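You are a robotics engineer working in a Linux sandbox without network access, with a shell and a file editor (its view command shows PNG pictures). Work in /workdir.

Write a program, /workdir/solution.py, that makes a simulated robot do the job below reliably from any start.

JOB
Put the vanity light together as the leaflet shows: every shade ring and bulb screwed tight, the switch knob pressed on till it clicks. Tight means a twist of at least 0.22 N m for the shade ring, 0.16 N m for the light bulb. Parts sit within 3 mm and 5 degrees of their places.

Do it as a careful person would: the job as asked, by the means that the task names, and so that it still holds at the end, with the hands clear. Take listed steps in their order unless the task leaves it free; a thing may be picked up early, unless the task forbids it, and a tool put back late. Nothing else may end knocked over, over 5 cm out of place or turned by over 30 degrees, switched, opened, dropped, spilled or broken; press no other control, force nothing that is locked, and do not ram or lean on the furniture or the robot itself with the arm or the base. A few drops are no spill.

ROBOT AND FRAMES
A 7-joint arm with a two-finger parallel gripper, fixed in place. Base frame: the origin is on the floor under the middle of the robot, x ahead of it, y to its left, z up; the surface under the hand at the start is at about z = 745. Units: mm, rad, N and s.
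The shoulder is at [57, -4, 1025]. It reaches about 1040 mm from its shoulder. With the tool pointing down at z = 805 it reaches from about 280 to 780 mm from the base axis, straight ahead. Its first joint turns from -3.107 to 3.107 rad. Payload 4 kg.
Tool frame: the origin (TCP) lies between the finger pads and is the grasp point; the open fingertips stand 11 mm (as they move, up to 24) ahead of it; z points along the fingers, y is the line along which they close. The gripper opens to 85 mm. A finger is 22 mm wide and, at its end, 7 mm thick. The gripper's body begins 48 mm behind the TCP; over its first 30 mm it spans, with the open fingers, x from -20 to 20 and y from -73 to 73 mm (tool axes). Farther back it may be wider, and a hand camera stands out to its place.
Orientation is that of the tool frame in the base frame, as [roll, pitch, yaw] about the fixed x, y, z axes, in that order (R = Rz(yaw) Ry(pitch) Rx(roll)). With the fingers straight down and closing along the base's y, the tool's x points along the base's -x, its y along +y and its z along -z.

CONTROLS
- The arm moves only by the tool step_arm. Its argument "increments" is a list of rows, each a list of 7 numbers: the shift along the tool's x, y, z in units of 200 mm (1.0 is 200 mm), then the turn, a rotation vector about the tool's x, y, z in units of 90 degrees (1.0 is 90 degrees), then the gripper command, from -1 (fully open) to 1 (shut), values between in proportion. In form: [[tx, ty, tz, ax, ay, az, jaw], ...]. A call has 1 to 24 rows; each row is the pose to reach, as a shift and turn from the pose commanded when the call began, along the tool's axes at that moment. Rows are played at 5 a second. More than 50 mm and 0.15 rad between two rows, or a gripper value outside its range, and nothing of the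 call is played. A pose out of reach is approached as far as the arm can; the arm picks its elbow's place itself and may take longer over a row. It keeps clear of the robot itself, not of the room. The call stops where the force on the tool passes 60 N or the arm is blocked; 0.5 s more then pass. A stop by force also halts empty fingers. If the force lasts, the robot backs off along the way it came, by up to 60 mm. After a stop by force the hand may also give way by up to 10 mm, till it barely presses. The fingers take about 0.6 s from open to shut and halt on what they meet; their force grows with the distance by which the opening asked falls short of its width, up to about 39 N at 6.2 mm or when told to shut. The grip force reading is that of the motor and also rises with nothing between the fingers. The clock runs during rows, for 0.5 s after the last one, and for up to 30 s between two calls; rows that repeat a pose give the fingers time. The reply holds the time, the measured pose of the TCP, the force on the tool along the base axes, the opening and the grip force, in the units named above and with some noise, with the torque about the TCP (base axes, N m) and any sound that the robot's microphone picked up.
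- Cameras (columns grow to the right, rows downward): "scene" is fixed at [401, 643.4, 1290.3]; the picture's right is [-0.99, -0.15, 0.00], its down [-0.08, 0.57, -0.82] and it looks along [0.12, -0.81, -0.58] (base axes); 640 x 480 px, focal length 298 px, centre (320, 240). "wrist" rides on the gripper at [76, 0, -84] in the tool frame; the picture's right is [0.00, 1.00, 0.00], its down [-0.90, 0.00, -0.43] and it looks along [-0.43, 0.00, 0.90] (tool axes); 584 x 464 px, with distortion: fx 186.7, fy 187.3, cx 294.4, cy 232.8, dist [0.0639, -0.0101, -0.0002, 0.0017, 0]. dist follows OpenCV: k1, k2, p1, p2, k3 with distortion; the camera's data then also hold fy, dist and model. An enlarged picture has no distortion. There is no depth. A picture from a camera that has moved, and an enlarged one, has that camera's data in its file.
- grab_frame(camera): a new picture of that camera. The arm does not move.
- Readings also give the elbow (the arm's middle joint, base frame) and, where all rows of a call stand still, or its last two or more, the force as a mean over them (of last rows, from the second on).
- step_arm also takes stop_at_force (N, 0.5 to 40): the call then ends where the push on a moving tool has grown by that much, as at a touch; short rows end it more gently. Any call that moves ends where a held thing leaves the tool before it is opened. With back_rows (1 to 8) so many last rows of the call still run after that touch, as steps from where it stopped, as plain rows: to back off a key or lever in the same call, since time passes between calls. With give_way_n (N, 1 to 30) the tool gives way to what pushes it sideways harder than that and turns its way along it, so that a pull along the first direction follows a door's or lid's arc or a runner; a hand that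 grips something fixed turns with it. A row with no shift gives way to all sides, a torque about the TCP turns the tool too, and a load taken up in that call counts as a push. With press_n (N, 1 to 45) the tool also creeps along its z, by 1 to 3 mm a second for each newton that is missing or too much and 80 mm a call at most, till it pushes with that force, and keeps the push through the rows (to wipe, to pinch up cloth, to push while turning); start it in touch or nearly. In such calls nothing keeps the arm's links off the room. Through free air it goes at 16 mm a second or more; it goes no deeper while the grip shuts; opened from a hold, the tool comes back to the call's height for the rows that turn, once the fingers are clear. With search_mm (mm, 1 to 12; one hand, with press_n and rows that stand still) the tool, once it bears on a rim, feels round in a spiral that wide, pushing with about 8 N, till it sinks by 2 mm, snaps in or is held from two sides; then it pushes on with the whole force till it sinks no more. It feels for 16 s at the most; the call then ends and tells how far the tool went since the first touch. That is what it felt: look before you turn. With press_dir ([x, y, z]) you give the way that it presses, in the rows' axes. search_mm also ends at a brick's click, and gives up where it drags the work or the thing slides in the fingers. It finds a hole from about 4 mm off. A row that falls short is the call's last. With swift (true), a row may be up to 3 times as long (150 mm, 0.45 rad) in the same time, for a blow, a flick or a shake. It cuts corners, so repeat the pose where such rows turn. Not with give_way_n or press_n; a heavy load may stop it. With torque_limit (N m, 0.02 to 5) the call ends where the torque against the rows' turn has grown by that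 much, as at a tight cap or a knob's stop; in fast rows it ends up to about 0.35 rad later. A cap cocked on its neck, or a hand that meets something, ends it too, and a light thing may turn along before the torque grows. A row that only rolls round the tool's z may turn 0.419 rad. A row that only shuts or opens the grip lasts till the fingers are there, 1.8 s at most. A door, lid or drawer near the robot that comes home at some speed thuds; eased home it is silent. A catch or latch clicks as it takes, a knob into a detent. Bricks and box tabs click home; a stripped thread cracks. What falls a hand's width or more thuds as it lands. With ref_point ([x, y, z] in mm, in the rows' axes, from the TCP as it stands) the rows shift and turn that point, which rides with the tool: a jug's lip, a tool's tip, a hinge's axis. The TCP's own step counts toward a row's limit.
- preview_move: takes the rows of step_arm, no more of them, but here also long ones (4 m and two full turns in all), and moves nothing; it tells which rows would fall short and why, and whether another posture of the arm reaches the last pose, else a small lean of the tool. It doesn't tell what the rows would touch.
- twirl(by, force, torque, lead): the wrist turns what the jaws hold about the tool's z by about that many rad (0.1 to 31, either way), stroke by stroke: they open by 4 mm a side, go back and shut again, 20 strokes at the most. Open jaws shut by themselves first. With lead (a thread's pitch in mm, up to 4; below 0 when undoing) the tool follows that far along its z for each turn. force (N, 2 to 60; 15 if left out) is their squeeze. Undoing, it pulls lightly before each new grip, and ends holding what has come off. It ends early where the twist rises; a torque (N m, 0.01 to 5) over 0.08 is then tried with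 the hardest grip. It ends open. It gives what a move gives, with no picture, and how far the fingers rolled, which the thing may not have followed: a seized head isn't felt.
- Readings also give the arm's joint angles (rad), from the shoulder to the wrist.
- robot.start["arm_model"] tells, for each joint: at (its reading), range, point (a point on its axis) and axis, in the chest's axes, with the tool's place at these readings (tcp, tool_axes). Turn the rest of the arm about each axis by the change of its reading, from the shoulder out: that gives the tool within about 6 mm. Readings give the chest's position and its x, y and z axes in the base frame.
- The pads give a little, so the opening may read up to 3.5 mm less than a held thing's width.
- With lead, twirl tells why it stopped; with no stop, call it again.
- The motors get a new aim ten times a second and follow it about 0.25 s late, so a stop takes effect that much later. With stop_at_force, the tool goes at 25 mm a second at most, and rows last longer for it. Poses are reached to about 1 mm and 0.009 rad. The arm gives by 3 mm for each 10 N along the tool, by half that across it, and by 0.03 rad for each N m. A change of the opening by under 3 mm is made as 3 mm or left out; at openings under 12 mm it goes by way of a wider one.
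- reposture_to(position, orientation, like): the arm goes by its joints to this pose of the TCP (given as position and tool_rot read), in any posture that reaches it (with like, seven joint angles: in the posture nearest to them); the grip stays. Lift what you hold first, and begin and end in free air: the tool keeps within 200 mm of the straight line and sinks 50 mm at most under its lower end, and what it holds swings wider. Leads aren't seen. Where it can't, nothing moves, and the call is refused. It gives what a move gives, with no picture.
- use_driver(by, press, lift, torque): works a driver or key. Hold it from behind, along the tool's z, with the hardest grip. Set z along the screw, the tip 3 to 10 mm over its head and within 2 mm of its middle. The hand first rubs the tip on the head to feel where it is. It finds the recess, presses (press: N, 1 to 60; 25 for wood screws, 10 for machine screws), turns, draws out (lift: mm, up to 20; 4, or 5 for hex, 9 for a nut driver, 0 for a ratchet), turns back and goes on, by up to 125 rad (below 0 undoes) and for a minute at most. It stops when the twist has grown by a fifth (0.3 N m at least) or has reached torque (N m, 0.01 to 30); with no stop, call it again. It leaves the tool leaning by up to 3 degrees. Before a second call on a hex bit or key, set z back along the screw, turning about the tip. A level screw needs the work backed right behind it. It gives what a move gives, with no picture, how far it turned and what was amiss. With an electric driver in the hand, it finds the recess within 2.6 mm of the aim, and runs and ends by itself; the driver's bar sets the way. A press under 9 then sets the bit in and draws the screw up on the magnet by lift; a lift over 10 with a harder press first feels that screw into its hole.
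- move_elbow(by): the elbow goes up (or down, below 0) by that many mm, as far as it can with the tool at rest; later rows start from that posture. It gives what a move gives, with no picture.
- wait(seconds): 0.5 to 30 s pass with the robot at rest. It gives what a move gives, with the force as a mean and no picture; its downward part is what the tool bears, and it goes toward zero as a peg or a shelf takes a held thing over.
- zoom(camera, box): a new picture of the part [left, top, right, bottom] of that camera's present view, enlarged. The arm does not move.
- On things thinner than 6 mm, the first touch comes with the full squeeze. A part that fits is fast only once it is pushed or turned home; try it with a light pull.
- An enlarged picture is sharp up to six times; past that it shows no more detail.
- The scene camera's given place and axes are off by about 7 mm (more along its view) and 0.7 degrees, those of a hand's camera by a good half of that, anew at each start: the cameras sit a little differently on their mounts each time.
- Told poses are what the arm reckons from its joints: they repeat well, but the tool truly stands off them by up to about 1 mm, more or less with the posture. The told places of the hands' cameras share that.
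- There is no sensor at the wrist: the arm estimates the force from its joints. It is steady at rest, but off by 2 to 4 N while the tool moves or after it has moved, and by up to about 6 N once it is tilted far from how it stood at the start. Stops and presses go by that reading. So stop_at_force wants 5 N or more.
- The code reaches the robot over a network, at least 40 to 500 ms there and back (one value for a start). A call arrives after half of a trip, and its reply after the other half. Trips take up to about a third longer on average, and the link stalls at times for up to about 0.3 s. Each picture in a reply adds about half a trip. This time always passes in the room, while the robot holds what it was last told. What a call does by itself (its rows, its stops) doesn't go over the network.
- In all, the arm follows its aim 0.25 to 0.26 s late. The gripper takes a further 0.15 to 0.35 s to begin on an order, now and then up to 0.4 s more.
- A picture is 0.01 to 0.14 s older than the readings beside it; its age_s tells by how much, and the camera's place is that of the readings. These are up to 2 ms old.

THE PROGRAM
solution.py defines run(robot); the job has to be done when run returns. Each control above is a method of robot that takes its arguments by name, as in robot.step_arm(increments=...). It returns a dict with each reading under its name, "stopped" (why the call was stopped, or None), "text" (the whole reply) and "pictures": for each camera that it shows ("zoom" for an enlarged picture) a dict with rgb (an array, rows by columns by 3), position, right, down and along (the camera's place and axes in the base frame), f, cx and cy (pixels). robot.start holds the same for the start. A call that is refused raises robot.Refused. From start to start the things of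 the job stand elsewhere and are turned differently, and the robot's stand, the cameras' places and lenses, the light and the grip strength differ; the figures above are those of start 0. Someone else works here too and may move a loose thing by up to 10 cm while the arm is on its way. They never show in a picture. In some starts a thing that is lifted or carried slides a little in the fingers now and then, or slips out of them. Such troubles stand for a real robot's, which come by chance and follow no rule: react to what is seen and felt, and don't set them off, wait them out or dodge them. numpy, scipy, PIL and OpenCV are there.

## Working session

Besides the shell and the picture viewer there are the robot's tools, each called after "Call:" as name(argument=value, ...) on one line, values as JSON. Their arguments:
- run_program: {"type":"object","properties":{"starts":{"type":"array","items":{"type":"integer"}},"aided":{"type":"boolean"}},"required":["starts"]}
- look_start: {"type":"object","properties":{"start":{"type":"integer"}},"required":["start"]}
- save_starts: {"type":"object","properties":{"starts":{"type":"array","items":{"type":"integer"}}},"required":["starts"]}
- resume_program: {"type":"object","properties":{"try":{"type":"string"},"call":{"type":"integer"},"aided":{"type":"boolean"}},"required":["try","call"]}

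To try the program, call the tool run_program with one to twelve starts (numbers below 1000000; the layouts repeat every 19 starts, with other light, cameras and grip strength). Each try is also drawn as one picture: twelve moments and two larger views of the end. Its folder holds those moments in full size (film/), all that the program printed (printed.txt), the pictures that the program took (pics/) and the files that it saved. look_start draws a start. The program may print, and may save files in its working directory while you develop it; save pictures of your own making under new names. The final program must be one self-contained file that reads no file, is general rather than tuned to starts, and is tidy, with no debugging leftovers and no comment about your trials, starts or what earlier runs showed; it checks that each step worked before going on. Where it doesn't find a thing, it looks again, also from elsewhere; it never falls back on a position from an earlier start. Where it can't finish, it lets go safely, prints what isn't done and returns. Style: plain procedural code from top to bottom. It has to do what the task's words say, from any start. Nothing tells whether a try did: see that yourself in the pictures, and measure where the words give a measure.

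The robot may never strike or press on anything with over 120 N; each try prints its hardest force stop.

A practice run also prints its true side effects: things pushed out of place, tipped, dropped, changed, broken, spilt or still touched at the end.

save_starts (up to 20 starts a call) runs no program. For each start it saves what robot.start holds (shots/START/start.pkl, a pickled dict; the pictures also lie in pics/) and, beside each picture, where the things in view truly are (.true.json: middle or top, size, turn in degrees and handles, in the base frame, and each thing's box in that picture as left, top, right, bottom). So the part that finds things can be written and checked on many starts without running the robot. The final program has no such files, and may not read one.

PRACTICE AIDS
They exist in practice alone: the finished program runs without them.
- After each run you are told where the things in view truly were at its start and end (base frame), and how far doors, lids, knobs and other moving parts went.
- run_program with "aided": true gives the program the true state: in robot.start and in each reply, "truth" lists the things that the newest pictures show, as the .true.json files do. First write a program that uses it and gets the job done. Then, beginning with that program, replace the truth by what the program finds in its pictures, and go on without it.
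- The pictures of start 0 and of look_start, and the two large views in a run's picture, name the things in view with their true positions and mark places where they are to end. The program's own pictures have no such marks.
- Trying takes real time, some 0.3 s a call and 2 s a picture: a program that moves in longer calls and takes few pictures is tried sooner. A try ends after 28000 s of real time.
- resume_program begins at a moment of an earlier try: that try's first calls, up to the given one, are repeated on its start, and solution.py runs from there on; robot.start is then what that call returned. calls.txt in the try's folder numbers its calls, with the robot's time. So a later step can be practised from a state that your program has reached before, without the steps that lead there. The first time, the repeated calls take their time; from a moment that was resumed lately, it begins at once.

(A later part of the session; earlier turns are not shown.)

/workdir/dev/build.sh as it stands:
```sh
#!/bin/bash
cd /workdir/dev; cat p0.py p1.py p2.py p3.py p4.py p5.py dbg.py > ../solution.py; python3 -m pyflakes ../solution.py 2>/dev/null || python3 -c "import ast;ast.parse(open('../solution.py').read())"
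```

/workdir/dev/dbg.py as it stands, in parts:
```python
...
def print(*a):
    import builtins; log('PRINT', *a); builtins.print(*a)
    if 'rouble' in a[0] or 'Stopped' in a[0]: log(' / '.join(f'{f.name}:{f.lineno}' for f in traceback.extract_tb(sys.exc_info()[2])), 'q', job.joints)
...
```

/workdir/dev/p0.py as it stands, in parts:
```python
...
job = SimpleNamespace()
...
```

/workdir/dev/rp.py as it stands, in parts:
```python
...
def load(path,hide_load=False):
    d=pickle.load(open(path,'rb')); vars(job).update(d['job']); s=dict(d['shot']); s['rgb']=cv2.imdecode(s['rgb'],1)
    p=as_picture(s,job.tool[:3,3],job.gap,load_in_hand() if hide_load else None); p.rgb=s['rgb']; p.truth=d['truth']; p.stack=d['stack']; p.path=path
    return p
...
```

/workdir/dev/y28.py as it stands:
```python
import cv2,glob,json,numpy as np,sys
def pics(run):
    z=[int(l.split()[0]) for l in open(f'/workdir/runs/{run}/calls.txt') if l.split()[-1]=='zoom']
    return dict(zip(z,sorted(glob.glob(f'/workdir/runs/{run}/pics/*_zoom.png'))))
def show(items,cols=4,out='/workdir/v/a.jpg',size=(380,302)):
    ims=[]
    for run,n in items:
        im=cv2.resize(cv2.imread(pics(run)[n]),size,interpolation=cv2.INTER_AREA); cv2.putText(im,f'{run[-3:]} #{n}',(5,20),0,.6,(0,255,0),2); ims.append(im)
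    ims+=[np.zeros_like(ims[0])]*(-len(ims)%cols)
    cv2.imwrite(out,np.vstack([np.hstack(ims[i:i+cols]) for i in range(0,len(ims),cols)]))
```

```bash
cd /workdir && cmp solution.py dev/final_v2.py && echo same; python3 - <<'E'
exec(open('/workdir/dev/y28.py').read())
for r in ('038_start224','038_start226','038_start227'):
    print(r,[l for l in open(f'/workdir/runs/{r}/calls.txt').read().splitlines() if 'wait' in l])
    P=pics(r); ks=list(P)
    for n,f in P.items():
        if {'4':300<n<400,'6':215<n<300,'7':80<n<230}[r[-1]]: print(n,np.round(json.load(open(f[:-3]+'json'))['position']).astype(int),end='; ')
    print()
E
```

```text
same
038_start224 ['350 782.3 s wait']
302 [653 396 942]; 331 [658 266 942]; 334 [ 623  171 1107]; 337 [ 516   -4 1100]; 342 [457 -33 950]; 355 [ 515   36 1100]; 358 [ 594  200 1107]; 361 [ 515  -13 1101]; 366 [456 -21 950]; 374 [651  32 973]; 375 [651  32 973]; 384 [669  44 942]; 
038_start226 []
220 [732 146 941]; 223 [ 664  132 1107]; 226 [ 433  427 1106]; 231 [459 490 950]; 240 [ 634  161 1108]; 243 [ 487  454 1107]; 248 [538 493 949]; 256 [673 320 972]; 257 [673 320 972]; 266 [692 330 942]; 284 [704 307 942]; 287 [ 635  159 1106]; 290 [ 409  531 1106]; 295 [505 526 950]; 
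038_start227 []
85 [643 -31 925]; 88 [ 499  131 1101]; 93 [469  22 945]; 107 [ 574  224 1107]; 110 [ 483 -178 1100]; 115 [519 -85 957]; 123 [ 546  251 1107]; 126 [ 351  562 1125]; 131 [477 526 958]; 139 [558 307 987]; 140 [558 307 986]; 149 [624 357 970]; 152 [ 544  250 1108]; 155 [ 459  448 1130]; 160 [530 636 958]; 169 [505 252 988]; 170 [505 252 988]; 179 [558 291 985]; 182 [ 545  251 1108]; 185 [ 488 -157 1101]; 190 [ 568 -104  958]; 198 [629  91 987]; 199 [629  91 987]; 208 [553 132 985]; 211 [ 544  250 1108]; 214 [ 410  310 1107]; 219 [498 319 950]; 227 [603 244 974]; 228 [603 244 974]; 
```

```bash
cd /workdir && python3 - <<'E'
exec(open('/workdir/dev/y28.py').read())
a,b,c='038_start224','038_start226','038_start227'
show([(a,337),(a,355),(a,361),(b,226),(b,231),(b,290),(c,110),(c,115),(c,185)],3,size=(400,318))
E
```

```text
(no output)
```

View /workdir/v/a.jpg

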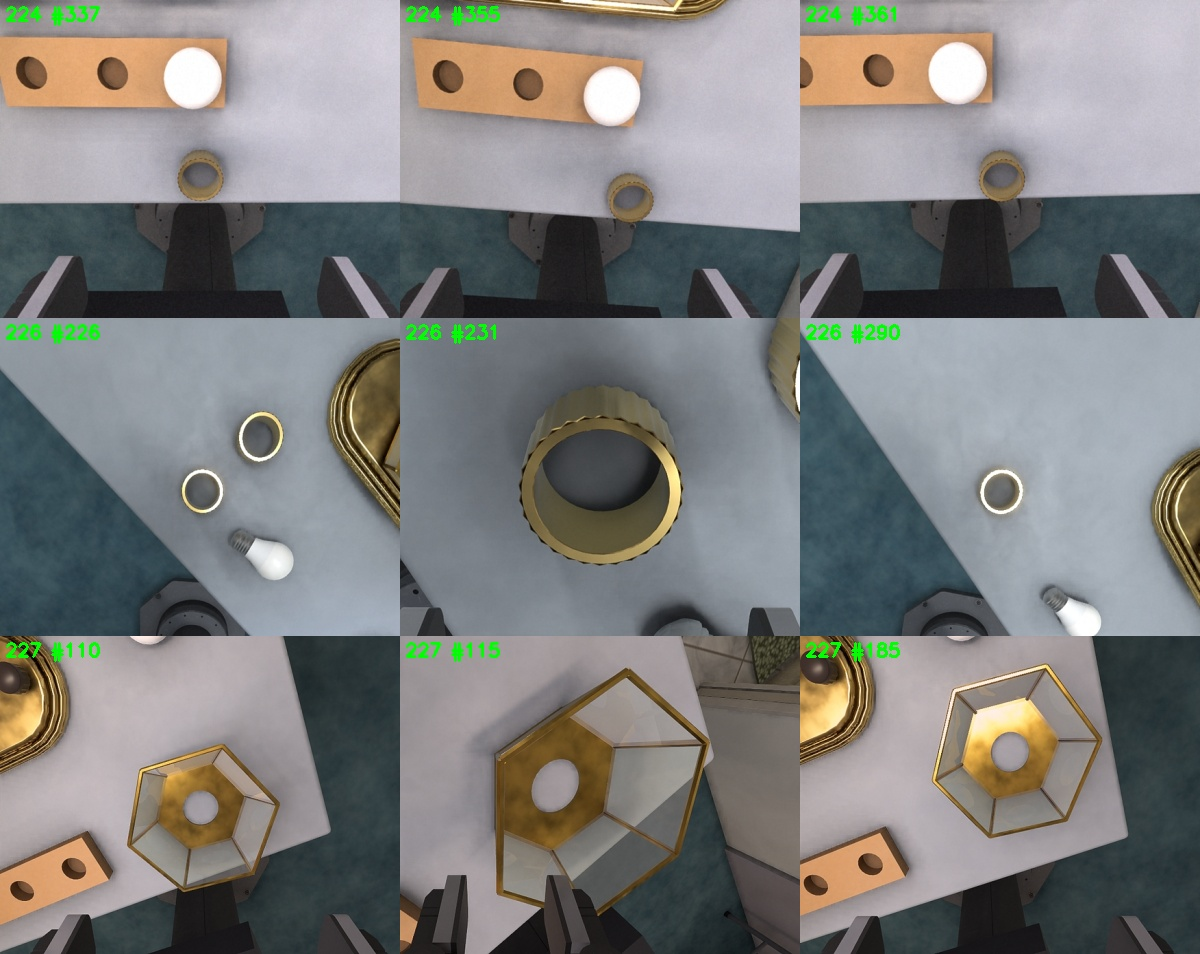

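Call:
run_program(starts=[1230,1231,1232,1233,1234,1235,1236,1237,1238,1239])

```text
start 1230: the program ran to its end; ended at 1416 s after 502 calls; force stops 0; side effects: none; picture: runs/040_start1230/film.png
truly, at the start (base frame, mm): lamp bar middle [615.0, 220.0, 781.0], turned -90.0 degrees; glass shade middle [643.0, 672.0, 775.0], turned -86.0 degrees; glass shade middle [449.0, 617.0, 775.0], turned 82.0 degrees; glass shade middle [461.0, -156.0, 775.0], turned 177.0 degrees; shade ring middle [492.0, 389.0, 760.0], turned -25.0 degrees; light bulb middle [740.0, 185.0, 765.0], turned 65.0 degrees; shade ring middle [413.0, 410.0, 760.0], turned -149.0 degrees; light bulb middle [433.0, 192.0, 790.0], turned -105.0 degrees; shade ring middle [472.0, -23.0, 760.0], turned 51.0 degrees; light bulb middle [685.0, -106.0, 765.0], turned 126.0 degrees; switch knob middle [671.0, -189.0, 756.0], turned -118.0 degrees; bulb holder middle [433.0, 192.0, 756.0], turned -105.0 degrees
truly, at the end (base frame, mm): lamp bar middle [614.0, 220.0, 781.0], turned -90.0 degrees; glass shade middle [615.0, 220.0, 809.0], turned -150.0 degrees; glass shade middle [614.0, 379.0, 809.0], turned 90.0 degrees; glass shade middle [613.0, 60.0, 809.0], turned -150.0 degrees; shade ring middle [615.0, 380.0, 797.0], turned -25.0 degrees; light bulb middle [614.0, 60.0, 835.0], turned -87.0 degrees; shade ring middle [614.0, 220.0, 797.0], turned 166.0 degrees; light bulb middle [614.0, 220.0, 835.0], turned -102.0 degrees; shade ring middle [614.0, 60.0, 797.0], turned 51.0 degrees; light bulb middle [615.0, 380.0, 835.0], turned 103.0 degrees; switch knob middle [614.0, -32.0, 783.0], turned -103.0 degrees; bulb holder middle [433.0, 192.0, 756.0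], turned -105.0 degrees
Tightened a ring to 0.53 N m.
Tightened a ring to 0.55 N m.
Tightened a ring to 0.54 N m.
Tightened a bulb to 0.77 N m.
Tightened a bulb to 0.75 N m.
Tightened a bulb to 0.70 N m.
The vanity light is assembled.

start 1231: the program ran to its end; ended at 1466 s after 508 calls; force stops 0; side effects: none; picture: runs/040_start1231/film.png
truly, at the start (base frame, mm): lamp bar middle [615.0, 170.0, 781.0], turned -90.0 degrees; glass shade middle [726.0, 642.0, 775.0], turned 143.0 degrees; glass shade middle [470.0, 454.0, 775.0], turned -82.0 degrees; glass shade middle [419.0, -167.0, 775.0], turned -92.0 degrees; shade ring middle [484.0, 262.0, 760.0], turned 47.0 degrees; light bulb middle [713.0, 185.0, 765.0], turned 161.0 degrees; shade ring middle [384.0, 115.0, 760.0], turned -56.0 degrees; light bulb middle [728.0, -149.0, 765.0], turned 173.0 degrees; shade ring middle [387.0, -3.0, 760.0], turned -120.0 degrees; light bulb middle [489.0, 3.0, 790.0], turned -91.0 degrees; switch knob middle [624.0, -178.0, 756.0], turned -171.0 degrees; bulb holder middle [489.0, 78.0, 756.0], turned -91.0 degrees
truly, at the end (base frame, mm): lamp bar middle [615.0, 170.0, 781.0], turned -90.0 degrees; glass shade middle [615.0, 169.0, 809.0], turned 90.0 degrees; glass shade middle [616.0, 330.0, 809.0], turned -90.0 degrees; glass shade middle [615.0, 10.0, 809.0], turned -90.0 degrees; shade ring middle [615.0, 330.0, 797.0], turned 29.0 degrees; light bulb middle [615.0, 330.0, 835.0], turned -162.0 degrees; shade ring middle [615.0, 170.0, 797.0], turned -65.0 degrees; light bulb middle [615.0, 170.0, 835.0], turned -76.0 degrees; shade ring middle [615.0, 10.0, 797.0], turned -136.0 degrees; light bulb middle [615.0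, 10.0, 835.0], turned -90.0 degrees; switch knob middle [615.0, -82.0, 783.0], turned -156.0 degrees; bulb holder middle [489.0, 78.0, 756.0], turned -91.0 degrees
Trouble: the fingers did not close on the knob (gap 0.0).
Tightened a ring to 0.58 N m.
Tightened a ring to 0.60 N m.
Tightened a ring to 0.58 N m.
Tightened a bulb to 0.83 N m.
Tightened a bulb to 0.90 N m.
Tightened a bulb to 0.95 N m.
The vanity light is assembled.

start 1232: the program ran to its end; ended at 1853 s after 649 calls; force stops 0; side effects: none; picture: runs/040_start1232/film.png
truly, at the start (base frame, mm): lamp bar middle [565.0, 170.0, 781.0], turned -90.0 degrees; glass shade middle [794.0, 601.0, 775.0], turned 29.0 degrees; glass shade middle [527.0, 597.0, 775.0], turned -103.0 degrees; glass shade middle [375.0, -191.0, 775.0], turned 58.0 degrees; shade ring middle [418.0, 432.0, 760.0], turned 89.0 degrees; light bulb middle [357.0, 27.0, 765.0], turned 35.0 degrees; shade ring middle [433.0, 240.0, 760.0], turned -5.0 degrees; light bulb middle [690.0, 145.0, 765.0], turned -12.0 degrees; shade ring middle [405.0, 360.0, 760.0], turned 82.0 degrees; light bulb middle [776.0, -50.0, 765.0], turned -41.0 degrees; switch knob middle [672.0, -273.0, 756.0], turned 101.0 degrees
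truly, at the end (base frame, mm): lamp bar middle [564.0, 170.0, 781.0], turned -90.0 degrees; glass shade middle [564.0, 170.0, 809.0], turned -30.0 degrees; glass shade middle [564.0, 331.0, 809.0], turned -150.0 degrees; glass shade middle [564.0, 10.0, 809.0], turned 90.0 degrees; shade ring middle [564.0, 10.0, 797.0], turned 48.0 degrees; light bulb middle [564.0, 330.0, 835.0], turned 111.0 degrees; shade ring middle [564.0, 170.0, 797.0], turned -38.0 degrees; light bulb middle [564.0, 10.0, 835.0], turned 146.0 degrees; shade ring middle [564.0, 330.0, 797.0], turned 73.0 degrees; light bulb middle [564.0, 170.0, 835.0], turned 150.0 degrees; switch knob middle [564.0, -82.0, 783.0], turned 115.0 degrees; bulb holder middle [410.0, 40.0, 756.0], turned -90.0 degrees; leaflet middle [825.0, 266.0, 878.0], turned -93.0 degrees
Tightened a ring to 0.70 N m.
Tightened a ring to 0.73 N m.
Trouble: the ring slipped out of the fingers.
Trouble: the ring meets no thread, so it is upside down.
Tightened a ring to 0.52 N m.
Tightened a bulb to 1.08 N m.
Tightened a bulb to 0.96 N m.
Tightened a bulb to 1.09 N m.
The vanity light is assembled.

start 1233: the program ran to its end; ended at 1493 s after 488 calls; force stops 0; side effects: none; picture: runs/040_start1233/film.png
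truly, at the start (base frame, mm): lamp bar middle [657.0, 129.0, 781.0], turned -85.0 degrees; glass shade middle [809.0, 507.0, 775.0], turned -2.0 degrees; glass shade middle [566.0, 571.0, 775.0], turned 79.0 degrees; glass shade middle [442.0, -251.0, 775.0], turned 153.0 degrees; shade ring middle [428.0, 419.0, 760.0], turned 148.0 degrees; light bulb middle [384.0, -46.0, 765.0], turned -18.0 degrees; shade ring middle [511.0, 419.0, 760.0], turned -109.0 degrees; light bulb middle [341.0, 80.0, 762.0], turned -149.0 degrees; shade ring middle [518.0, 173.0, 760.0], turned 30.0 degrees; light bulb middle [435.0, 315.0, 765.0], turned -176.0 degrees; switch knob middle [630.0, -287.0, 756.0], turned 28.0 degrees; bulb holder middle [460.0, -10.0, 756.0], turned -90.0 degrees
truly, at the end (base frame, mm): lamp bar middle [656.0, 128.0, 781.0], turned -85.0 degrees; glass shade middle [656.0, 129.0, 809.0], turned -25.0 degrees; glass shade middle [642.0, 288.0, 809.0], turned 35.0 degrees; glass shade middle [670.0, -31.0, 809.0], turned 155.0 degrees; shade ring middle [642.0, 288.0, 797.0], turned 104.0 degrees; light bulb middle [671.0, -31.0, 835.0], turned -134.0 degrees; shade ring middle [671.0, -31.0, 797.0], turned -171.0 degrees; light bulb middle [656.0, 128.0, 835.0], turned 164.0 degrees; shade ring middle [656.0, 128.0, 797.0], turned 5.0 degrees; light bulb middle [642.0, 288.0, 835.0], turned 160.0 degrees; switch knob middle [679.0, -123.0, 783.0], turned 47.0 degrees; bulb holder middle [460.0, -10.0, 756.0], turned -90.0 degrees; leaflet middle [877.0, 138.0, 878.0], turned -94.0 degrees
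Trouble: the arm did not get where it should (None).
Trouble: the fingers did not close on the shade (gap 0.0).
Tightened a ring to 0.54 N m.
Tightened a ring to 0.75 N m.
Tightened a ring to 0.64 N m.
Tightened a bulb to 1.22 N m.
Tightened a bulb to 1.19 N m.
Tightened a bulb to 1.32 N m.
The vanity light is assembled.

start 1234: the program ran to its end; ended at 1528 s after 505 calls; force stops 0; side effects: none; picture: runs/040_start1234/film.png
truly, at the start (base frame, mm): lamp bar middle [565.0, 220.0, 781.0], turned -90.0 degrees; glass shade middle [672.0, 627.0, 775.0], turned 179.0 degrees; glass shade middle [447.0, 665.0, 775.0], turned 159.0 degrees; glass shade middle [384.0, -137.0, 775.0], turned 144.0 degrees; shade ring middle [393.0, 380.0, 760.0], turned 139.0 degrees; light bulb middle [677.0, -86.0, 765.0], turned -144.0 degrees; shade ring middle [351.0, 496.0, 760.0], turned 83.0 degrees; light bulb middle [430.0, 93.0, 765.0], turned -59.0 degrees; shade ring middle [433.0, 276.0, 760.0], turned 154.0 degrees; light bulb middle [700.0, -201.0, 765.0], turned -143.0 degrees; switch knob middle [619.0, -171.0, 756.0], turned 179.0 degrees; bulb holder middle [377.0, 101.0, 756.0], turned -88.0 degrees
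truly, at the end (base frame, mm): lamp bar middle [565.0, 221.0, 781.0], turned -90.0 degrees; glass shade middle [565.0, 221.0, 809.0], turned 150.0 degrees; glass shade middle [565.0, 381.0, 809.0], turned 150.0 degrees; glass shade middle [564.0, 62.0, 809.0], turned 150.0 degrees; shade ring middle [565.0, 381.0, 797.0], turned 141.0 degrees; light bulb middle [565.0, 221.0, 835.0], turned -52.0 degrees; shade ring middle [565.0, 221.0, 797.0], turned 40.0 degrees; light bulb middle [565.0, 61.0, 835.0], turned 81.0 degrees; shade ring middle [565.0, 61.0, 797.0], turned 139.0 degrees; light bulb middle [565.0, 381.0, 835.0], turned 147.0 degrees; switch knob middle [565.0, -31.0, 783.0], turned -166.0 degrees; bulb holder middle [377.0, 101.0, 756.0], turned -88.0 degrees
Tightened a ring to 0.52 N m.
Tightened a ring to 0.64 N m.
Tightened a ring to 0.67 N m.
Tightened a bulb to 1.06 N m.
Tightened a bulb to 0.99 N m.
Tightened a bulb to 0.81 N m.
The vanity light is assembled.

start 1235: the program ran to its end; ended at 445 s after 246 calls; force stops 0; side effects: none; picture: runs/040_start1235/film.png
truly, at the start (base frame, mm): lamp bar middle [659.0, -98.0, 781.0], turned -85.0 degrees; glass shade middle [840.0, 290.0, 775.0], turned -97.0 degrees; glass shade middle [473.0, 276.0, 775.0], turned -100.0 degrees; glass shade middle [432.0, -459.0, 775.0], turned -116.0 degrees; shade ring middle [508.0, 99.0, 760.0], turned 117.0 degrees; light bulb middle [408.0, -48.0, 765.0], turned 119.0 degrees; shade ring middle [714.0, 250.0, 760.0], turned 103.0 degrees; light bulb middle [400.0, -259.0, 765.0], turned -26.0 degrees; shade ring middle [510.0, -28.0, 760.0], turned 11.0 degrees; light bulb middle [589.0, -509.0, 765.0], turned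 -137.0 degrees; switch knob middle [654.0, -454.0, 756.0], turned -162.0 degrees; center cap middle [500.0, 585.0, 752.0], turned -90.0 degrees
truly, at the end (base frame, mm): lamp bar middle [659.0, -98.0, 781.0], turned -85.0 degrees; glass shade middle [473.0, 276.0, 775.0], turned -100.0 degrees; glass shade middle [432.0, -459.0, 775.0], turned -116.0 degrees; shade ring middle [508.0, 99.0, 760.0], turned 117.0 degrees; light bulb middle [408.0, -48.0, 765.0], turned 119.0 degrees; shade ring middle [714.0, 250.0, 760.0], turned 103.0 degrees; light bulb middle [400.0, -259.0, 765.0], turned -26.0 degrees; shade ring middle [510.0, -28.0, 760.0], turned 11.0 degrees; light bulb middle [589.0, -509.0, 765.0], turned -137.0 degrees; switch knob middle [742.0, -492.0, 757.0], turned -7.0 degrees; bulb holder middle [460.0, -210.0, 756.0], turned -90.0 degrees
Trouble: the knob did not stay on the lamp.
Trouble: found no way to take the knob.
Trouble: found no way to take the knob.
Trouble: found no way to take the knob.
Trouble: found no way to take the knob.
Trouble: found no way to take the knob.
Trouble: found no way to take the knob.
Trouble: found no way to take the knob.
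Trouble: found no way to take the knob.
Trouble: found no way to take the knob.
Trouble: found no way to take the knob.
Trouble: found no way to take the knob.
Trouble: found no way to take the knob.
Trouble: found no way to take the knob.
Trouble: found no way to take the knob.
Trouble: found no way to take the knob.
Trouble: found no way to take the knob.
Not done: knob, shade, shade, shade, ring, ring, ring, bulb, bulb, bulb.

start 1236: the program ran to its end; ended at 1349 s after 487 calls; force stops 0; side effects: none; picture: runs/040_start1236/film.png
truly, at the start (base frame, mm): lamp bar middle [615.0, 270.0, 781.0], turned -90.0 degrees; glass shade middle [801.0, 598.0, 775.0], turned -160.0 degrees; glass shade middle [475.0, 689.0, 775.0], turned -117.0 degrees; glass shade middle [494.0, -131.0, 775.0], turned -99.0 degrees; shade ring middle [384.0, 231.0, 760.0], turned 176.0 degrees; light bulb middle [413.0, 312.0, 765.0], turned -27.0 degrees; shade ring middle [480.0, 430.0, 760.0], turned 82.0 degrees; light bulb middle [380.0, 125.0, 765.0], turned -174.0 degrees; shade ring middle [482.0, 345.0, 760.0], turned 101.0 degrees; light bulb middle [408.0, 63.0, 765.0], turned 21.0 degrees; switch knob middle [728.0, -70.0, 756.0], turned 129.0 degrees; bulb holder middle [460.0, 140.0, 756.0], turned -90.0 degrees
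truly, at the end (base frame, mm): lamp bar middle [615.0, 270.0, 781.0], turned -90.0 degrees; glass shade middle [615.0, 270.0, 809.0], turned 150.0 degrees; glass shade middle [616.0, 430.0, 809.0], turned -150.0 degrees; glass shade middle [615.0, 109.0, 809.0], turned -90.0 degrees; shade ring middle [615.0, 270.0, 797.0], turned 169.0 degrees; light bulb middle [615.0, 270.0, 835.0], turned -33.0 degrees; shade ring middle [615.0, 110.0, 797.0], turned 25.0 degrees; light bulb middle [615.0, 110.0, 835.0], turned 144.0 degrees; shade ring middle [615.0, 430.0, 797.0], turned 87.0 degrees; light bulb middle [615.0, 430.0, 835.0], turned 107.0 degrees; switch knob middle [615.0, 18.0, 783.0], turned 141.0 degrees; bulb holder middle [460.0, 140.0, 756.0], turned -90.0 degrees
Tightened a ring to 0.63 N m.
Tightened a ring to 0.66 N m.
Tightened a ring to 0.65 N m.
Tightened a bulb to 1.06 N m.
Tightened a bulb to 0.99 N m.
Tightened a bulb to 0.90 N m.
The vanity light is assembled.

start 1237: the program ran to its end; ended at 1577 s after 506 calls; force stops 0; side effects: none; picture: runs/040_start1237/film.png
truly, at the start (base frame, mm): lamp bar middle [649.0, 172.0, 781.0], turned -91.0 degrees; glass shade middle [620.0, 589.0, 775.0], turned -83.0 degrees; glass shade middle [432.0, 493.0, 775.0], turned 101.0 degrees; glass shade middle [453.0, -214.0, 775.0], turned -88.0 degrees; shade ring middle [476.0, 331.0, 760.0], turned -94.0 degrees; light bulb middle [541.0, 131.0, 765.0], turned 28.0 degrees; shade ring middle [386.0, -29.0, 760.0], turned -23.0 degrees; light bulb middle [646.0, -199.0, 765.0], turned 12.0 degrees; shade ring middle [450.0, 251.0, 760.0], turned 20.0 degrees; light bulb middle [460.0, -35.0, 790.0], turned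 -90.0 degrees; switch knob middle [568.0, -179.0, 756.0], turned -159.0 degrees; bulb holder middle [460.0, 40.0, 756.0], turned -90.0 degrees
truly, at the end (base frame, mm): lamp bar middle [649.0, 172.0, 781.0], turned -91.0 degrees; glass shade middle [650.0, 171.0, 809.0], turned -91.0 degrees; glass shade middle [653.0, 331.0, 809.0], turned 89.0 degrees; glass shade middle [646.0, 12.0, 809.0], turned -31.0 degrees; shade ring middle [652.0, 332.0, 797.0], turned -97.0 degrees; light bulb middle [652.0, 332.0, 835.0], turned 125.0 degrees; shade ring middle [645.0, 12.0, 797.0], turned -34.0 degrees; light bulb middle [649.0, 172.0, 835.0], turned 97.0 degrees; shade ring middle [649.0, 172.0, 797.0], turned 10.0 degrees; light bulb middle [645.0, 12.0, 835.0], turned -91.0 degrees; switch knob middle [643.0, -80.0, 783.0], turned -153.0 degrees; bulb holder middle [460.0, 40.0, 756.0], turned -90.0 degrees; leaflet middle [891.0, 83.0, 878.0], turned -93.0 degrees
Tightened a ring to 0.52 N m.
Tightened a ring to 0.58 N m.
Trouble: the fingers did not close on the ring (gap 0.0).
Tightened a ring to 0.48 N m.
Tightened a bulb to 0.75 N m.
Tightened a bulb to 0.62 N m.
Tightened a bulb to 0.64 N m.
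The vanity light is assembled.

start 1238: the program ran to its end; ended at 1395 s after 483 calls; force stops 0; side effects: none; picture: runs/040_start1238/film.png
truly, at the start (base frame, mm): lamp bar middle [576.0, 185.0, 781.0], turned -89.0 degrees; glass shade middle [718.0, 594.0, 775.0], turned -17.0 degrees; glass shade middle [493.0, 638.0, 775.0], turned 76.0 degrees; glass shade middle [651.0, -217.0, 775.0], turned -78.0 degrees; shade ring middle [457.0, 231.0, 760.0], turned -9.0 degrees; light bulb middle [321.0, 31.0, 765.0], turned 149.0 degrees; shade ring middle [445.0, 310.0, 760.0], turned 129.0 degrees; light bulb middle [325.0, 142.0, 765.0], turned 157.0 degrees; shade ring middle [366.0, 489.0, 760.0], turned 21.0 degrees; light bulb middle [391.0, -237.0, 765.0], turned -70.0 degrees; switch knob middle [692.0, -43.0, 756.0], turned 59.0 degrees; bulb holder middle [410.0, 40.0, 756.0], turned -90.0 degrees; leaflet middle [765.0, 220.0, 878.0], turned -92.0 degrees
truly, at the end (base frame, mm): lamp bar middle [575.0, 185.0, 781.0], turned -89.0 degrees; glass shade middle [575.0, 186.0, 809.0], turned -89.0 degrees; glass shade middle [573.0, 345.0, 809.0], turned 31.0 degrees; glass shade middle [578.0, 25.0, 809.0], turned -29.0 degrees; shade ring middle [577.0, 25.0, 797.0], turned -54.0 degrees; light bulb middle [572.0, 345.0, 835.0], turned 174.0 degrees; shade ring middle [572.0, 345.0, 797.0], turned 111.0 degrees; light bulb middle [575.0, 185.0, 835.0], turned 174.0 degrees; shade ring middle [575.0, 185.0, 797.0], turned -27.0 degrees; light bulb middle [577.0, 25.0, 835.0], turned -7.0 degrees; switch knob middle [579.0, -67.0, 783.0], turned 48.0 degrees; leaflet middle [765.0, 220.0, 878.0], turned -92.0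 degrees; bulb holder middle [410.0, 40.0, 756.0], turned -90.0 degrees
Trouble: the fingers did not close on the knob (gap 0.0).
Tightened a ring to 0.75 N m.
Tightened a ring to 0.68 N m.
Tightened a ring to 0.94 N m.
Tightened a bulb to 1.23 N m.
Tightened a bulb to 1.14 N m.
Tightened a bulb to 1.15 N m.
The vanity light is assembled.

start 1239: the program ran to its end; ended at 1364 s after 458 calls; force stops 0; side effects: none; picture: runs/040_start1239/film.png
truly, at the start (base frame, mm): lamp bar middle [627.0, 120.0, 781.0], turned -98.0 degrees; glass shade middle [751.0, 510.0, 775.0], turned 86.0 degrees; glass shade middle [565.0, 620.0, 775.0], turned 179.0 degrees; glass shade middle [508.0, -278.0, 775.0], turned -94.0 degrees; shade ring middle [463.0, 354.0, 760.0], turned 177.0 degrees; light bulb middle [377.0, 102.0, 765.0], turned -7.0 degrees; shade ring middle [397.0, 280.0, 760.0], turned 37.0 degrees; light bulb middle [476.0, 14.0, 790.0], turned -90.0 degrees; shade ring middle [411.0, 195.0, 760.0], turned 27.0 degrees; light bulb middle [400.0, -20.0, 765.0], turned 6.0 degrees; switch knob middle [752.0, -203.0, 756.0], turned 23.0 degrees
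truly, at the end (base frame, mm): lamp bar middle [627.0, 120.0, 781.0], turned -98.0 degrees; glass shade middle [628.0, 120.0, 809.0], turned 22.0 degrees; glass shade middle [651.0, 278.0, 809.0], turned 141.0 degrees; glass shade middle [605.0, -39.0, 809.0], turned -38.0 degrees; shade ring middle [650.0, 278.0, 797.0], turned 166.0 degrees; light bulb middle [650.0, 278.0, 835.0], turned 110.0 degrees; shade ring middle [604.0, -39.0, 797.0], turned -24.0 degrees; light bulb middle [604.0, -39.0, 835.0], turned -98.0 degrees; shade ring middle [627.0, 120.0, 797.0], turned 15.0 degrees; light bulb middle [627.0, 120.0, 835.0], turned 111.0 degrees; switch knob middle [590.0, -130.0, 783.0], turned 32.0 degrees; bulb holder middle [476.0, 14.0, 756.0], turned -90.0 degrees; leaflet middle [907.0, 173.0, 878.0], turned -95.0 degrees
Tightened a ring to 0.65 N m.
Tightened a ring to 0.60 N m.
Tightened a ring to 0.64 N m.
Tightened a bulb to 0.91 N m.
Tightened a bulb to 0.91 N m.
Tightened a bulb to 0.89 N m.
The vanity light is assembled.
```

```bash
cd /workdir; sed -n 36,110p runs/040_start1235/calls.txt | tr '\n' ';' | sed 's/ s step_arm//g'; python3 - <<'E'
exec(open('/workdir/dev/y28.py').read())
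r='040_start1235'
P=pics(r); print()
for n,f in P.items():
    if 38<n<130: print(n,np.round(json.load(open(f[:-3]+'json'))['position']).astype(int),end='; ')
ks=[n for n in P if 44<n][:12]
show([(r,n) for n in ks],4)
E
```

```text
36 70.6 s zoom;37 71.2 s preview_move;38 76.4;39 76.8 s zoom;40 93.6 s preview_move;41 98.9;42 100.9;43 102.9 s move_elbow;44 104.4;45 104.7 s zoom;46 105.5 s preview_move;47 109.5;48 110.6 s move_elbow;49 112.1;50 112.4 s zoom;51 115.0;52 115.4 s preview_move;53 115.8 s preview_move;54 118.8;55 119.1 s zoom;56 121.2;57 125.2;58 129.3;59 131.3;60 133.4;61 133.8 s preview_move;62 135.8;63 136.2 s zoom;64 136.8 s zoom;65 137.3 s preview_move;66 138.7;67 140.2;68 142.9;69 145.0;70 147.4;71 147.8 s preview_move;72 149.2;73 149.6 s zoom;74 150.2 s preview_move;75 154.4;76 154.8 s zoom;77 155.4 s preview_move;78 159.7;79 160.0 s zoom;80 161.8;81 164.5;82 164.9 s preview_move;83 166.6;84 166.9 s zoom;85 167.4 s preview_move;86 170.5;87 171.6 s move_elbow;88 173.1;89 173.5 s zoom;90 174.7 s preview_move;91 178.7;92 179.1 s zoom;93 179.8 s preview_move;94 183.8;95 185.0 s move_elbow;96 186.5;97 186.9 s zoom;98 188.3 s preview_move;99 192.4;100 192.7 s zoom;101 193.4 s preview_move;102 197.4;103 197.8 s zoom;104 199.2 s preview_move;105 203.3;106 203.7 s zoom;107 204.3 s preview_move;108 208.3;109 208.7 s zoom;110 212.0;
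39 [ 611  110 1017]; 45 [ 667  -99 1106]; 50 [ 569 -390 1121]; 55 [ 705 -483  950]; 63 [ 728 -362  926]; 64 [ 728 -362  925]; 73 [ 735 -366  925]; 76 [ 667  -97 1106]; 79 [ 748 -386  924]; 84 [ 736 -375  925]; 89 [ 643 -317 1110]; 92 [ 637  -72 1108]; 97 [ 567 -361 1127]; 100 [ 672 -139 1106]; 103 [ 536 -368 1129]; 106 [ 689  -66 1107]; 109 [ 572 -333 1129]; 114 [ 657 -468  949]; 119 [ 571 -333 1130]; 125 [ 553 -436  840]; 
```

View /workdir/v/a.jpg

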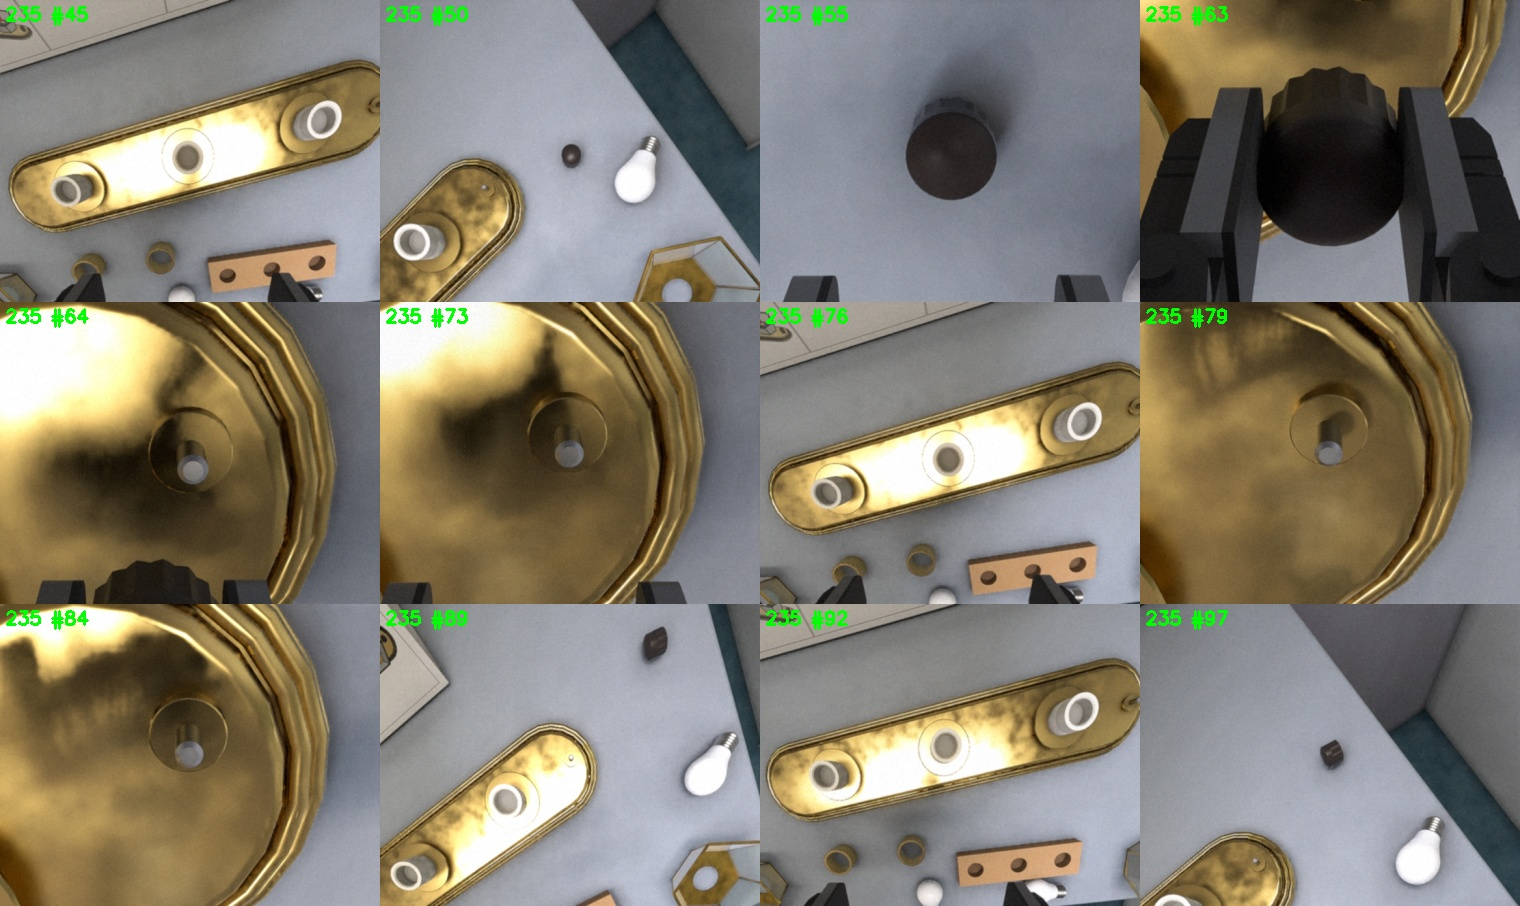

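```bash
cd /workdir && python3 - <<'E'
exec(open('/workdir/dev/y28.py').read())
r='040_start1235'
P=pics(r)
for n,f in P.items():
    if n>108: print(n,np.round(json.load(open(f[:-3]+'json'))['position']).astype(int),end='; ')
ks=[n for n in P if 108<n][:8]
show([(r,n) for n in ks],4)
E
cat > solution.py <<'E'
def run(robot):
    s=robot.start
    print(s['text'][:900])
    r=robot.zoom(camera='wrist',box=[219,200,369,320])
    print([ (t['name'],t['centre'],t['tilt']) for t in r['truth'] if t['name'] in ('switch knob','lamp bar')], [t for t in r['truth'] if t['name']=='lamp bar'])
E
```

```text
109 [ 572 -333 1129]; 114 [ 657 -468  949]; 119 [ 571 -333 1130]; 125 [ 553 -436  840]; 131 [ 572 -333 1129]; 135 [ 627 -106 1107]; 140 [ 549 -380 1127]; 143 [ 701 -120 1105]; 146 [ 546 -348 1131]; 149 [ 657  -60 1105]; 154 [ 574 -347 1128]; 159 [ 649 -134 1106]; 164 [ 535 -377 1130]; 167 [ 706  -85 1107]; 170 [ 561 -334 1129]; 175 [ 629  -83 1107]; 180 [ 562 -371 1127]; 185 [ 684 -135 1107]; 188 [ 538 -360 1130]; 191 [ 680  -59 1106]; 196 [ 575 -336 1129]; 201 [ 632 -119 1107]; 206 [ 543 -381 1128]; 211 [ 706 -107 1106]; 214 [ 551 -341 1130]; 219 [ 644  -66 1106]; 224 [ 571 -356 1128]; 229 [ 662 -139 1107]; 234 [ 534 -372 1130]; 239 [ 698  -74 1106]; 244 [ 568 -332 1130]; 
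```

View /workdir/v/a.jpg

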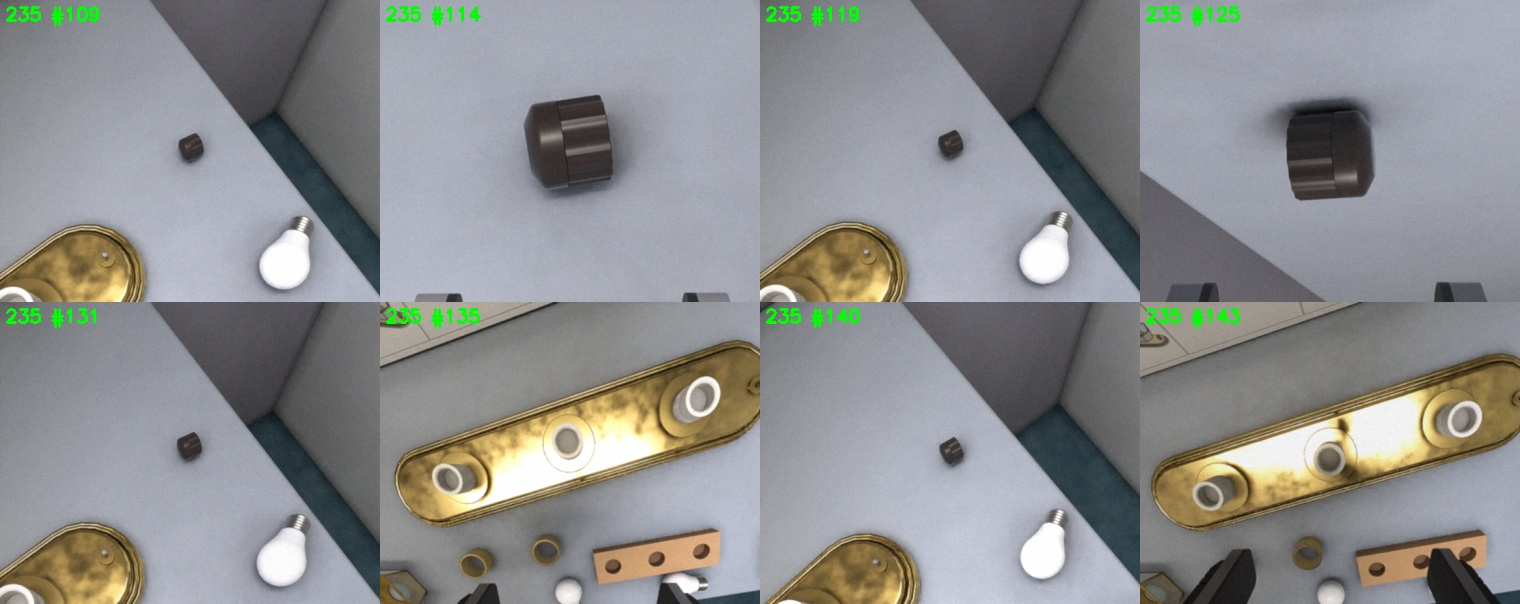

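Call:
resume_program(try="040_start1235", call=68, aided=true)

```text
start 1235: the program ran to its end; ended at 144 s after 1 calls; force stops 0; side effects: bar knob is still touched; picture: runs/041_start1235/film.png
truly, at the start (base frame, mm): lamp bar middle [659.0, -98.0, 781.0], turned -85.0 degrees; glass shade middle [840.0, 290.0, 775.0], turned -97.0 degrees; glass shade middle [473.0, 276.0, 775.0], turned -100.0 degrees; glass shade middle [432.0, -459.0, 775.0], turned -116.0 degrees; shade ring middle [508.0, 99.0, 760.0], turned 117.0 degrees; light bulb middle [408.0, -48.0, 765.0], turned 119.0 degrees; shade ring middle [714.0, 250.0, 760.0], turned 103.0 degrees; light bulb middle [400.0, -259.0, 765.0], turned -26.0 degrees; shade ring middle [510.0, -28.0, 760.0], turned 11.0 degrees; light bulb middle [589.0, -509.0, 765.0], turned -137.0 degrees; switch knob middle [654.0, -454.0, 756.0], turned -162.0 degrees; center cap middle [500.0, 585.0, 752.0], turned -90.0 degrees
truly, at the end (base frame, mm): lamp bar middle [659.0, -98.0, 781.0], turned -85.0 degrees; glass shade middle [840.0, 290.0, 775.0], turned -97.0 degrees; glass shade middle [473.0, 276.0, 775.0], turned -100.0 degrees; glass shade middle [432.0, -459.0, 775.0], turned -116.0 degrees; shade ring middle [508.0, 99.0, 760.0], turned 117.0 degrees; light bulb middle [408.0, -48.0, 765.0], turned 119.0 degrees; shade ring middle [714.0, 250.0, 760.0], turned 103.0 degrees; light bulb middle [400.0, -259.0, 765.0], turned -26.0 degrees; shade ring middle [510.0, -28.0, 760.0], turned 11.0 degrees; light bulb middle [589.0, -509.0, 765.0], turned -137.0 degrees; switch knob middle [684.0, -351.0, 795.0], turned -156.0 degrees; bulb holder middle [460.0, -210.0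, 756.0], turned -90.0 degrees; leaflet middle [911.0, -43.0, 878.0], turned -86.0 degrees
time_s: 142.9
position: [683.4, -350.7, 812.3]
tool_rot: [-3.138, -0.08, -0.435]
force: [0.5, -0.1, 3.0]
torque: [0.03, 0.07, -0.06]
finger_gap: 24.0
finger_force: 24.8
joint angles: [-0.424, 1.161, 0.34, 0.661, -0.339, 1.274, 0.208]
elbow: [410.0, -164.1, 1190.9]
joints allow a turn about the tool's z of: [3.491, -3.142]
chest position: [-0.2, 0.1, 1024.7]
chest axes: [[1.0, 0.0, 0.0], [0.0, 1.0, 0.0], [0.0, 0.0, 1.0]]
stopped in row 9: the force on the tool changed by as much as was asked; the commanded pose now lies on the row's line, as far along as the tool got
[('lamp bar', [659.0, -98.0, 781.0], 0), ('switch knob', [684.0, -351.0, 795.0], 1)] [{'name': 'lamp bar', 'centre': [659.0, -98.0, 781.0], 'size': [569.0, 124.0, 72.0], 'yaw': -85.0, 'tilt': 0, 'foot_top_z': [745.0, 817.0]}]
```

Call:
resume_program(try="040_start1235", call=67, aided=true)

```text
start 1235: the program ran to its end; ended at 141 s after 1 calls; force stops 0; side effects: bar knob is still touched; picture: runs/042_start1235/film.png
truly, at the start (base frame, mm): lamp bar middle [659.0, -98.0, 781.0], turned -85.0 degrees; glass shade middle [840.0, 290.0, 775.0], turned -97.0 degrees; glass shade middle [473.0, 276.0, 775.0], turned -100.0 degrees; glass shade middle [432.0, -459.0, 775.0], turned -116.0 degrees; shade ring middle [508.0, 99.0, 760.0], turned 117.0 degrees; light bulb middle [408.0, -48.0, 765.0], turned 119.0 degrees; shade ring middle [714.0, 250.0, 760.0], turned 103.0 degrees; light bulb middle [400.0, -259.0, 765.0], turned -26.0 degrees; shade ring middle [510.0, -28.0, 760.0], turned 11.0 degrees; light bulb middle [589.0, -509.0, 765.0], turned -137.0 degrees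; switch knob middle [654.0, -454.0, 756.0], turned -162.0 degrees; center cap middle [500.0, 585.0, 752.0], turned -90.0 degrees
truly, at the end (base frame, mm): lamp bar middle [659.0, -98.0, 781.0], turned -85.0 degrees; glass shade middle [840.0, 290.0, 775.0], turned -97.0 degrees; glass shade middle [473.0, 276.0, 775.0], turned -100.0 degrees; glass shade middle [432.0, -459.0, 775.0], turned -116.0 degrees; shade ring middle [508.0, 99.0, 760.0], turned 117.0 degrees; light bulb middle [408.0, -48.0, 765.0], turned 119.0 degrees; shade ring middle [714.0, 250.0, 760.0], turned 103.0 degrees; light bulb middle [400.0, -259.0, 765.0], turned -26.0 degrees; shade ring middle [510.0, -28.0, 760.0], turned 11.0 degrees; light bulb middle [589.0, -509.0, 765.0], turned -137.0 degrees; switch knob middle [685.0, -351.0, 805.0], turned -156.0 degrees; bulb holder middle [460.0, -210.0, 756.0], turned -90.0 degrees; leaflet middle [911.0, -43.0, 878.0], turned -86.0 degrees
time_s: 140.2
position: [683.8, -350.9, 823.2]
tool_rot: [3.14, -0.087, -0.433]
force: [-0.5, 1.5, -0.4]
mean force: [-0.53, 1.59, -0.3]
torque: [-0.19, -0.16, -0.11]
finger_gap: 24.0
finger_force: 24.4
joint angles: [-0.419, 1.145, 0.346, 0.665, -0.337, 1.281, 0.206]
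elbow: [408.0, -162.0, 1197.1]
joints allow a turn about the tool's z of: [3.491, -3.142]
chest position: [-0.2, 0.1, 1024.7]
chest axes: [[1.0, 0.0, 0.0], [0.0, 1.0, 0.0], [0.0, 0.0, 1.0]]
[('lamp bar', [659.0, -98.0, 781.0], 0), ('switch knob', [685.0, -351.0, 805.0], 0)] [{'name': 'lamp bar', 'centre': [659.0, -98.0, 781.0], 'size': [569.0, 124.0, 72.0], 'yaw': -85.0, 'tilt': 0, 'foot_top_z': [745.0, 817.0]}]
```

```bash
cd /workdir && cat > dev/scen7.py <<'E'


_next = next_step
_C = [0]
def next_step():
    _C[0] += 1
    if job.parts[0].done or _C[0] > 7:
        for p in job.parts: p.done = True
        return
    _next()
E
bash dev/build.sh && cat dev/scen7.py >> solution.py
```

```text
(no output)
```

Call:
run_program(starts=[1235], aided=true)

```text
start 1235: the program ran to its end; ended at 169 s after 86 calls; force stops 0; side effects: none; picture: runs/043_start1235/film.png
truly, at the start (base frame, mm): lamp bar middle [659.0, -98.0, 781.0], turned -85.0 degrees; glass shade middle [840.0, 290.0, 775.0], turned -97.0 degrees; glass shade middle [473.0, 276.0, 775.0], turned -100.0 degrees; glass shade middle [432.0, -459.0, 775.0], turned -116.0 degrees; shade ring middle [508.0, 99.0, 760.0], turned 117.0 degrees; light bulb middle [408.0, -48.0, 765.0], turned 119.0 degrees; shade ring middle [714.0, 250.0, 760.0], turned 103.0 degrees; light bulb middle [400.0, -259.0, 765.0], turned -26.0 degrees; shade ring middle [510.0, -28.0, 760.0], turned 11.0 degrees; light bulb middle [589.0, -509.0, 765.0], turned -137.0 degrees; switch knob middle [654.0, -454.0, 756.0], turned -162.0 degrees; center cap middle [500.0, 585.0, 752.0], turned -90.0 degrees
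truly, at the end (base frame, mm): lamp bar middle [659.0, -98.0, 781.0], turned -85.0 degrees; glass shade middle [473.0, 276.0, 775.0], turned -100.0 degrees; glass shade middle [432.0, -459.0, 775.0], turned -116.0 degrees; shade ring middle [508.0, 99.0, 760.0], turned 117.0 degrees; light bulb middle [408.0, -48.0, 765.0], turned 119.0 degrees; shade ring middle [714.0, 250.0, 760.0], turned 103.0 degrees; light bulb middle [400.0, -259.0, 765.0], turned -26.0 degrees; shade ring middle [510.0, -28.0, 760.0], turned 11.0 degrees; light bulb middle [589.0, -509.0, 765.0], turned -137.0 degrees; switch knob middle [682.0, -349.0, 783.0], turned -157.0 degrees; bulb holder middle [460.0, -210.0, 756.0], turned -90.0 degrees
The vanity light is assembled.
```

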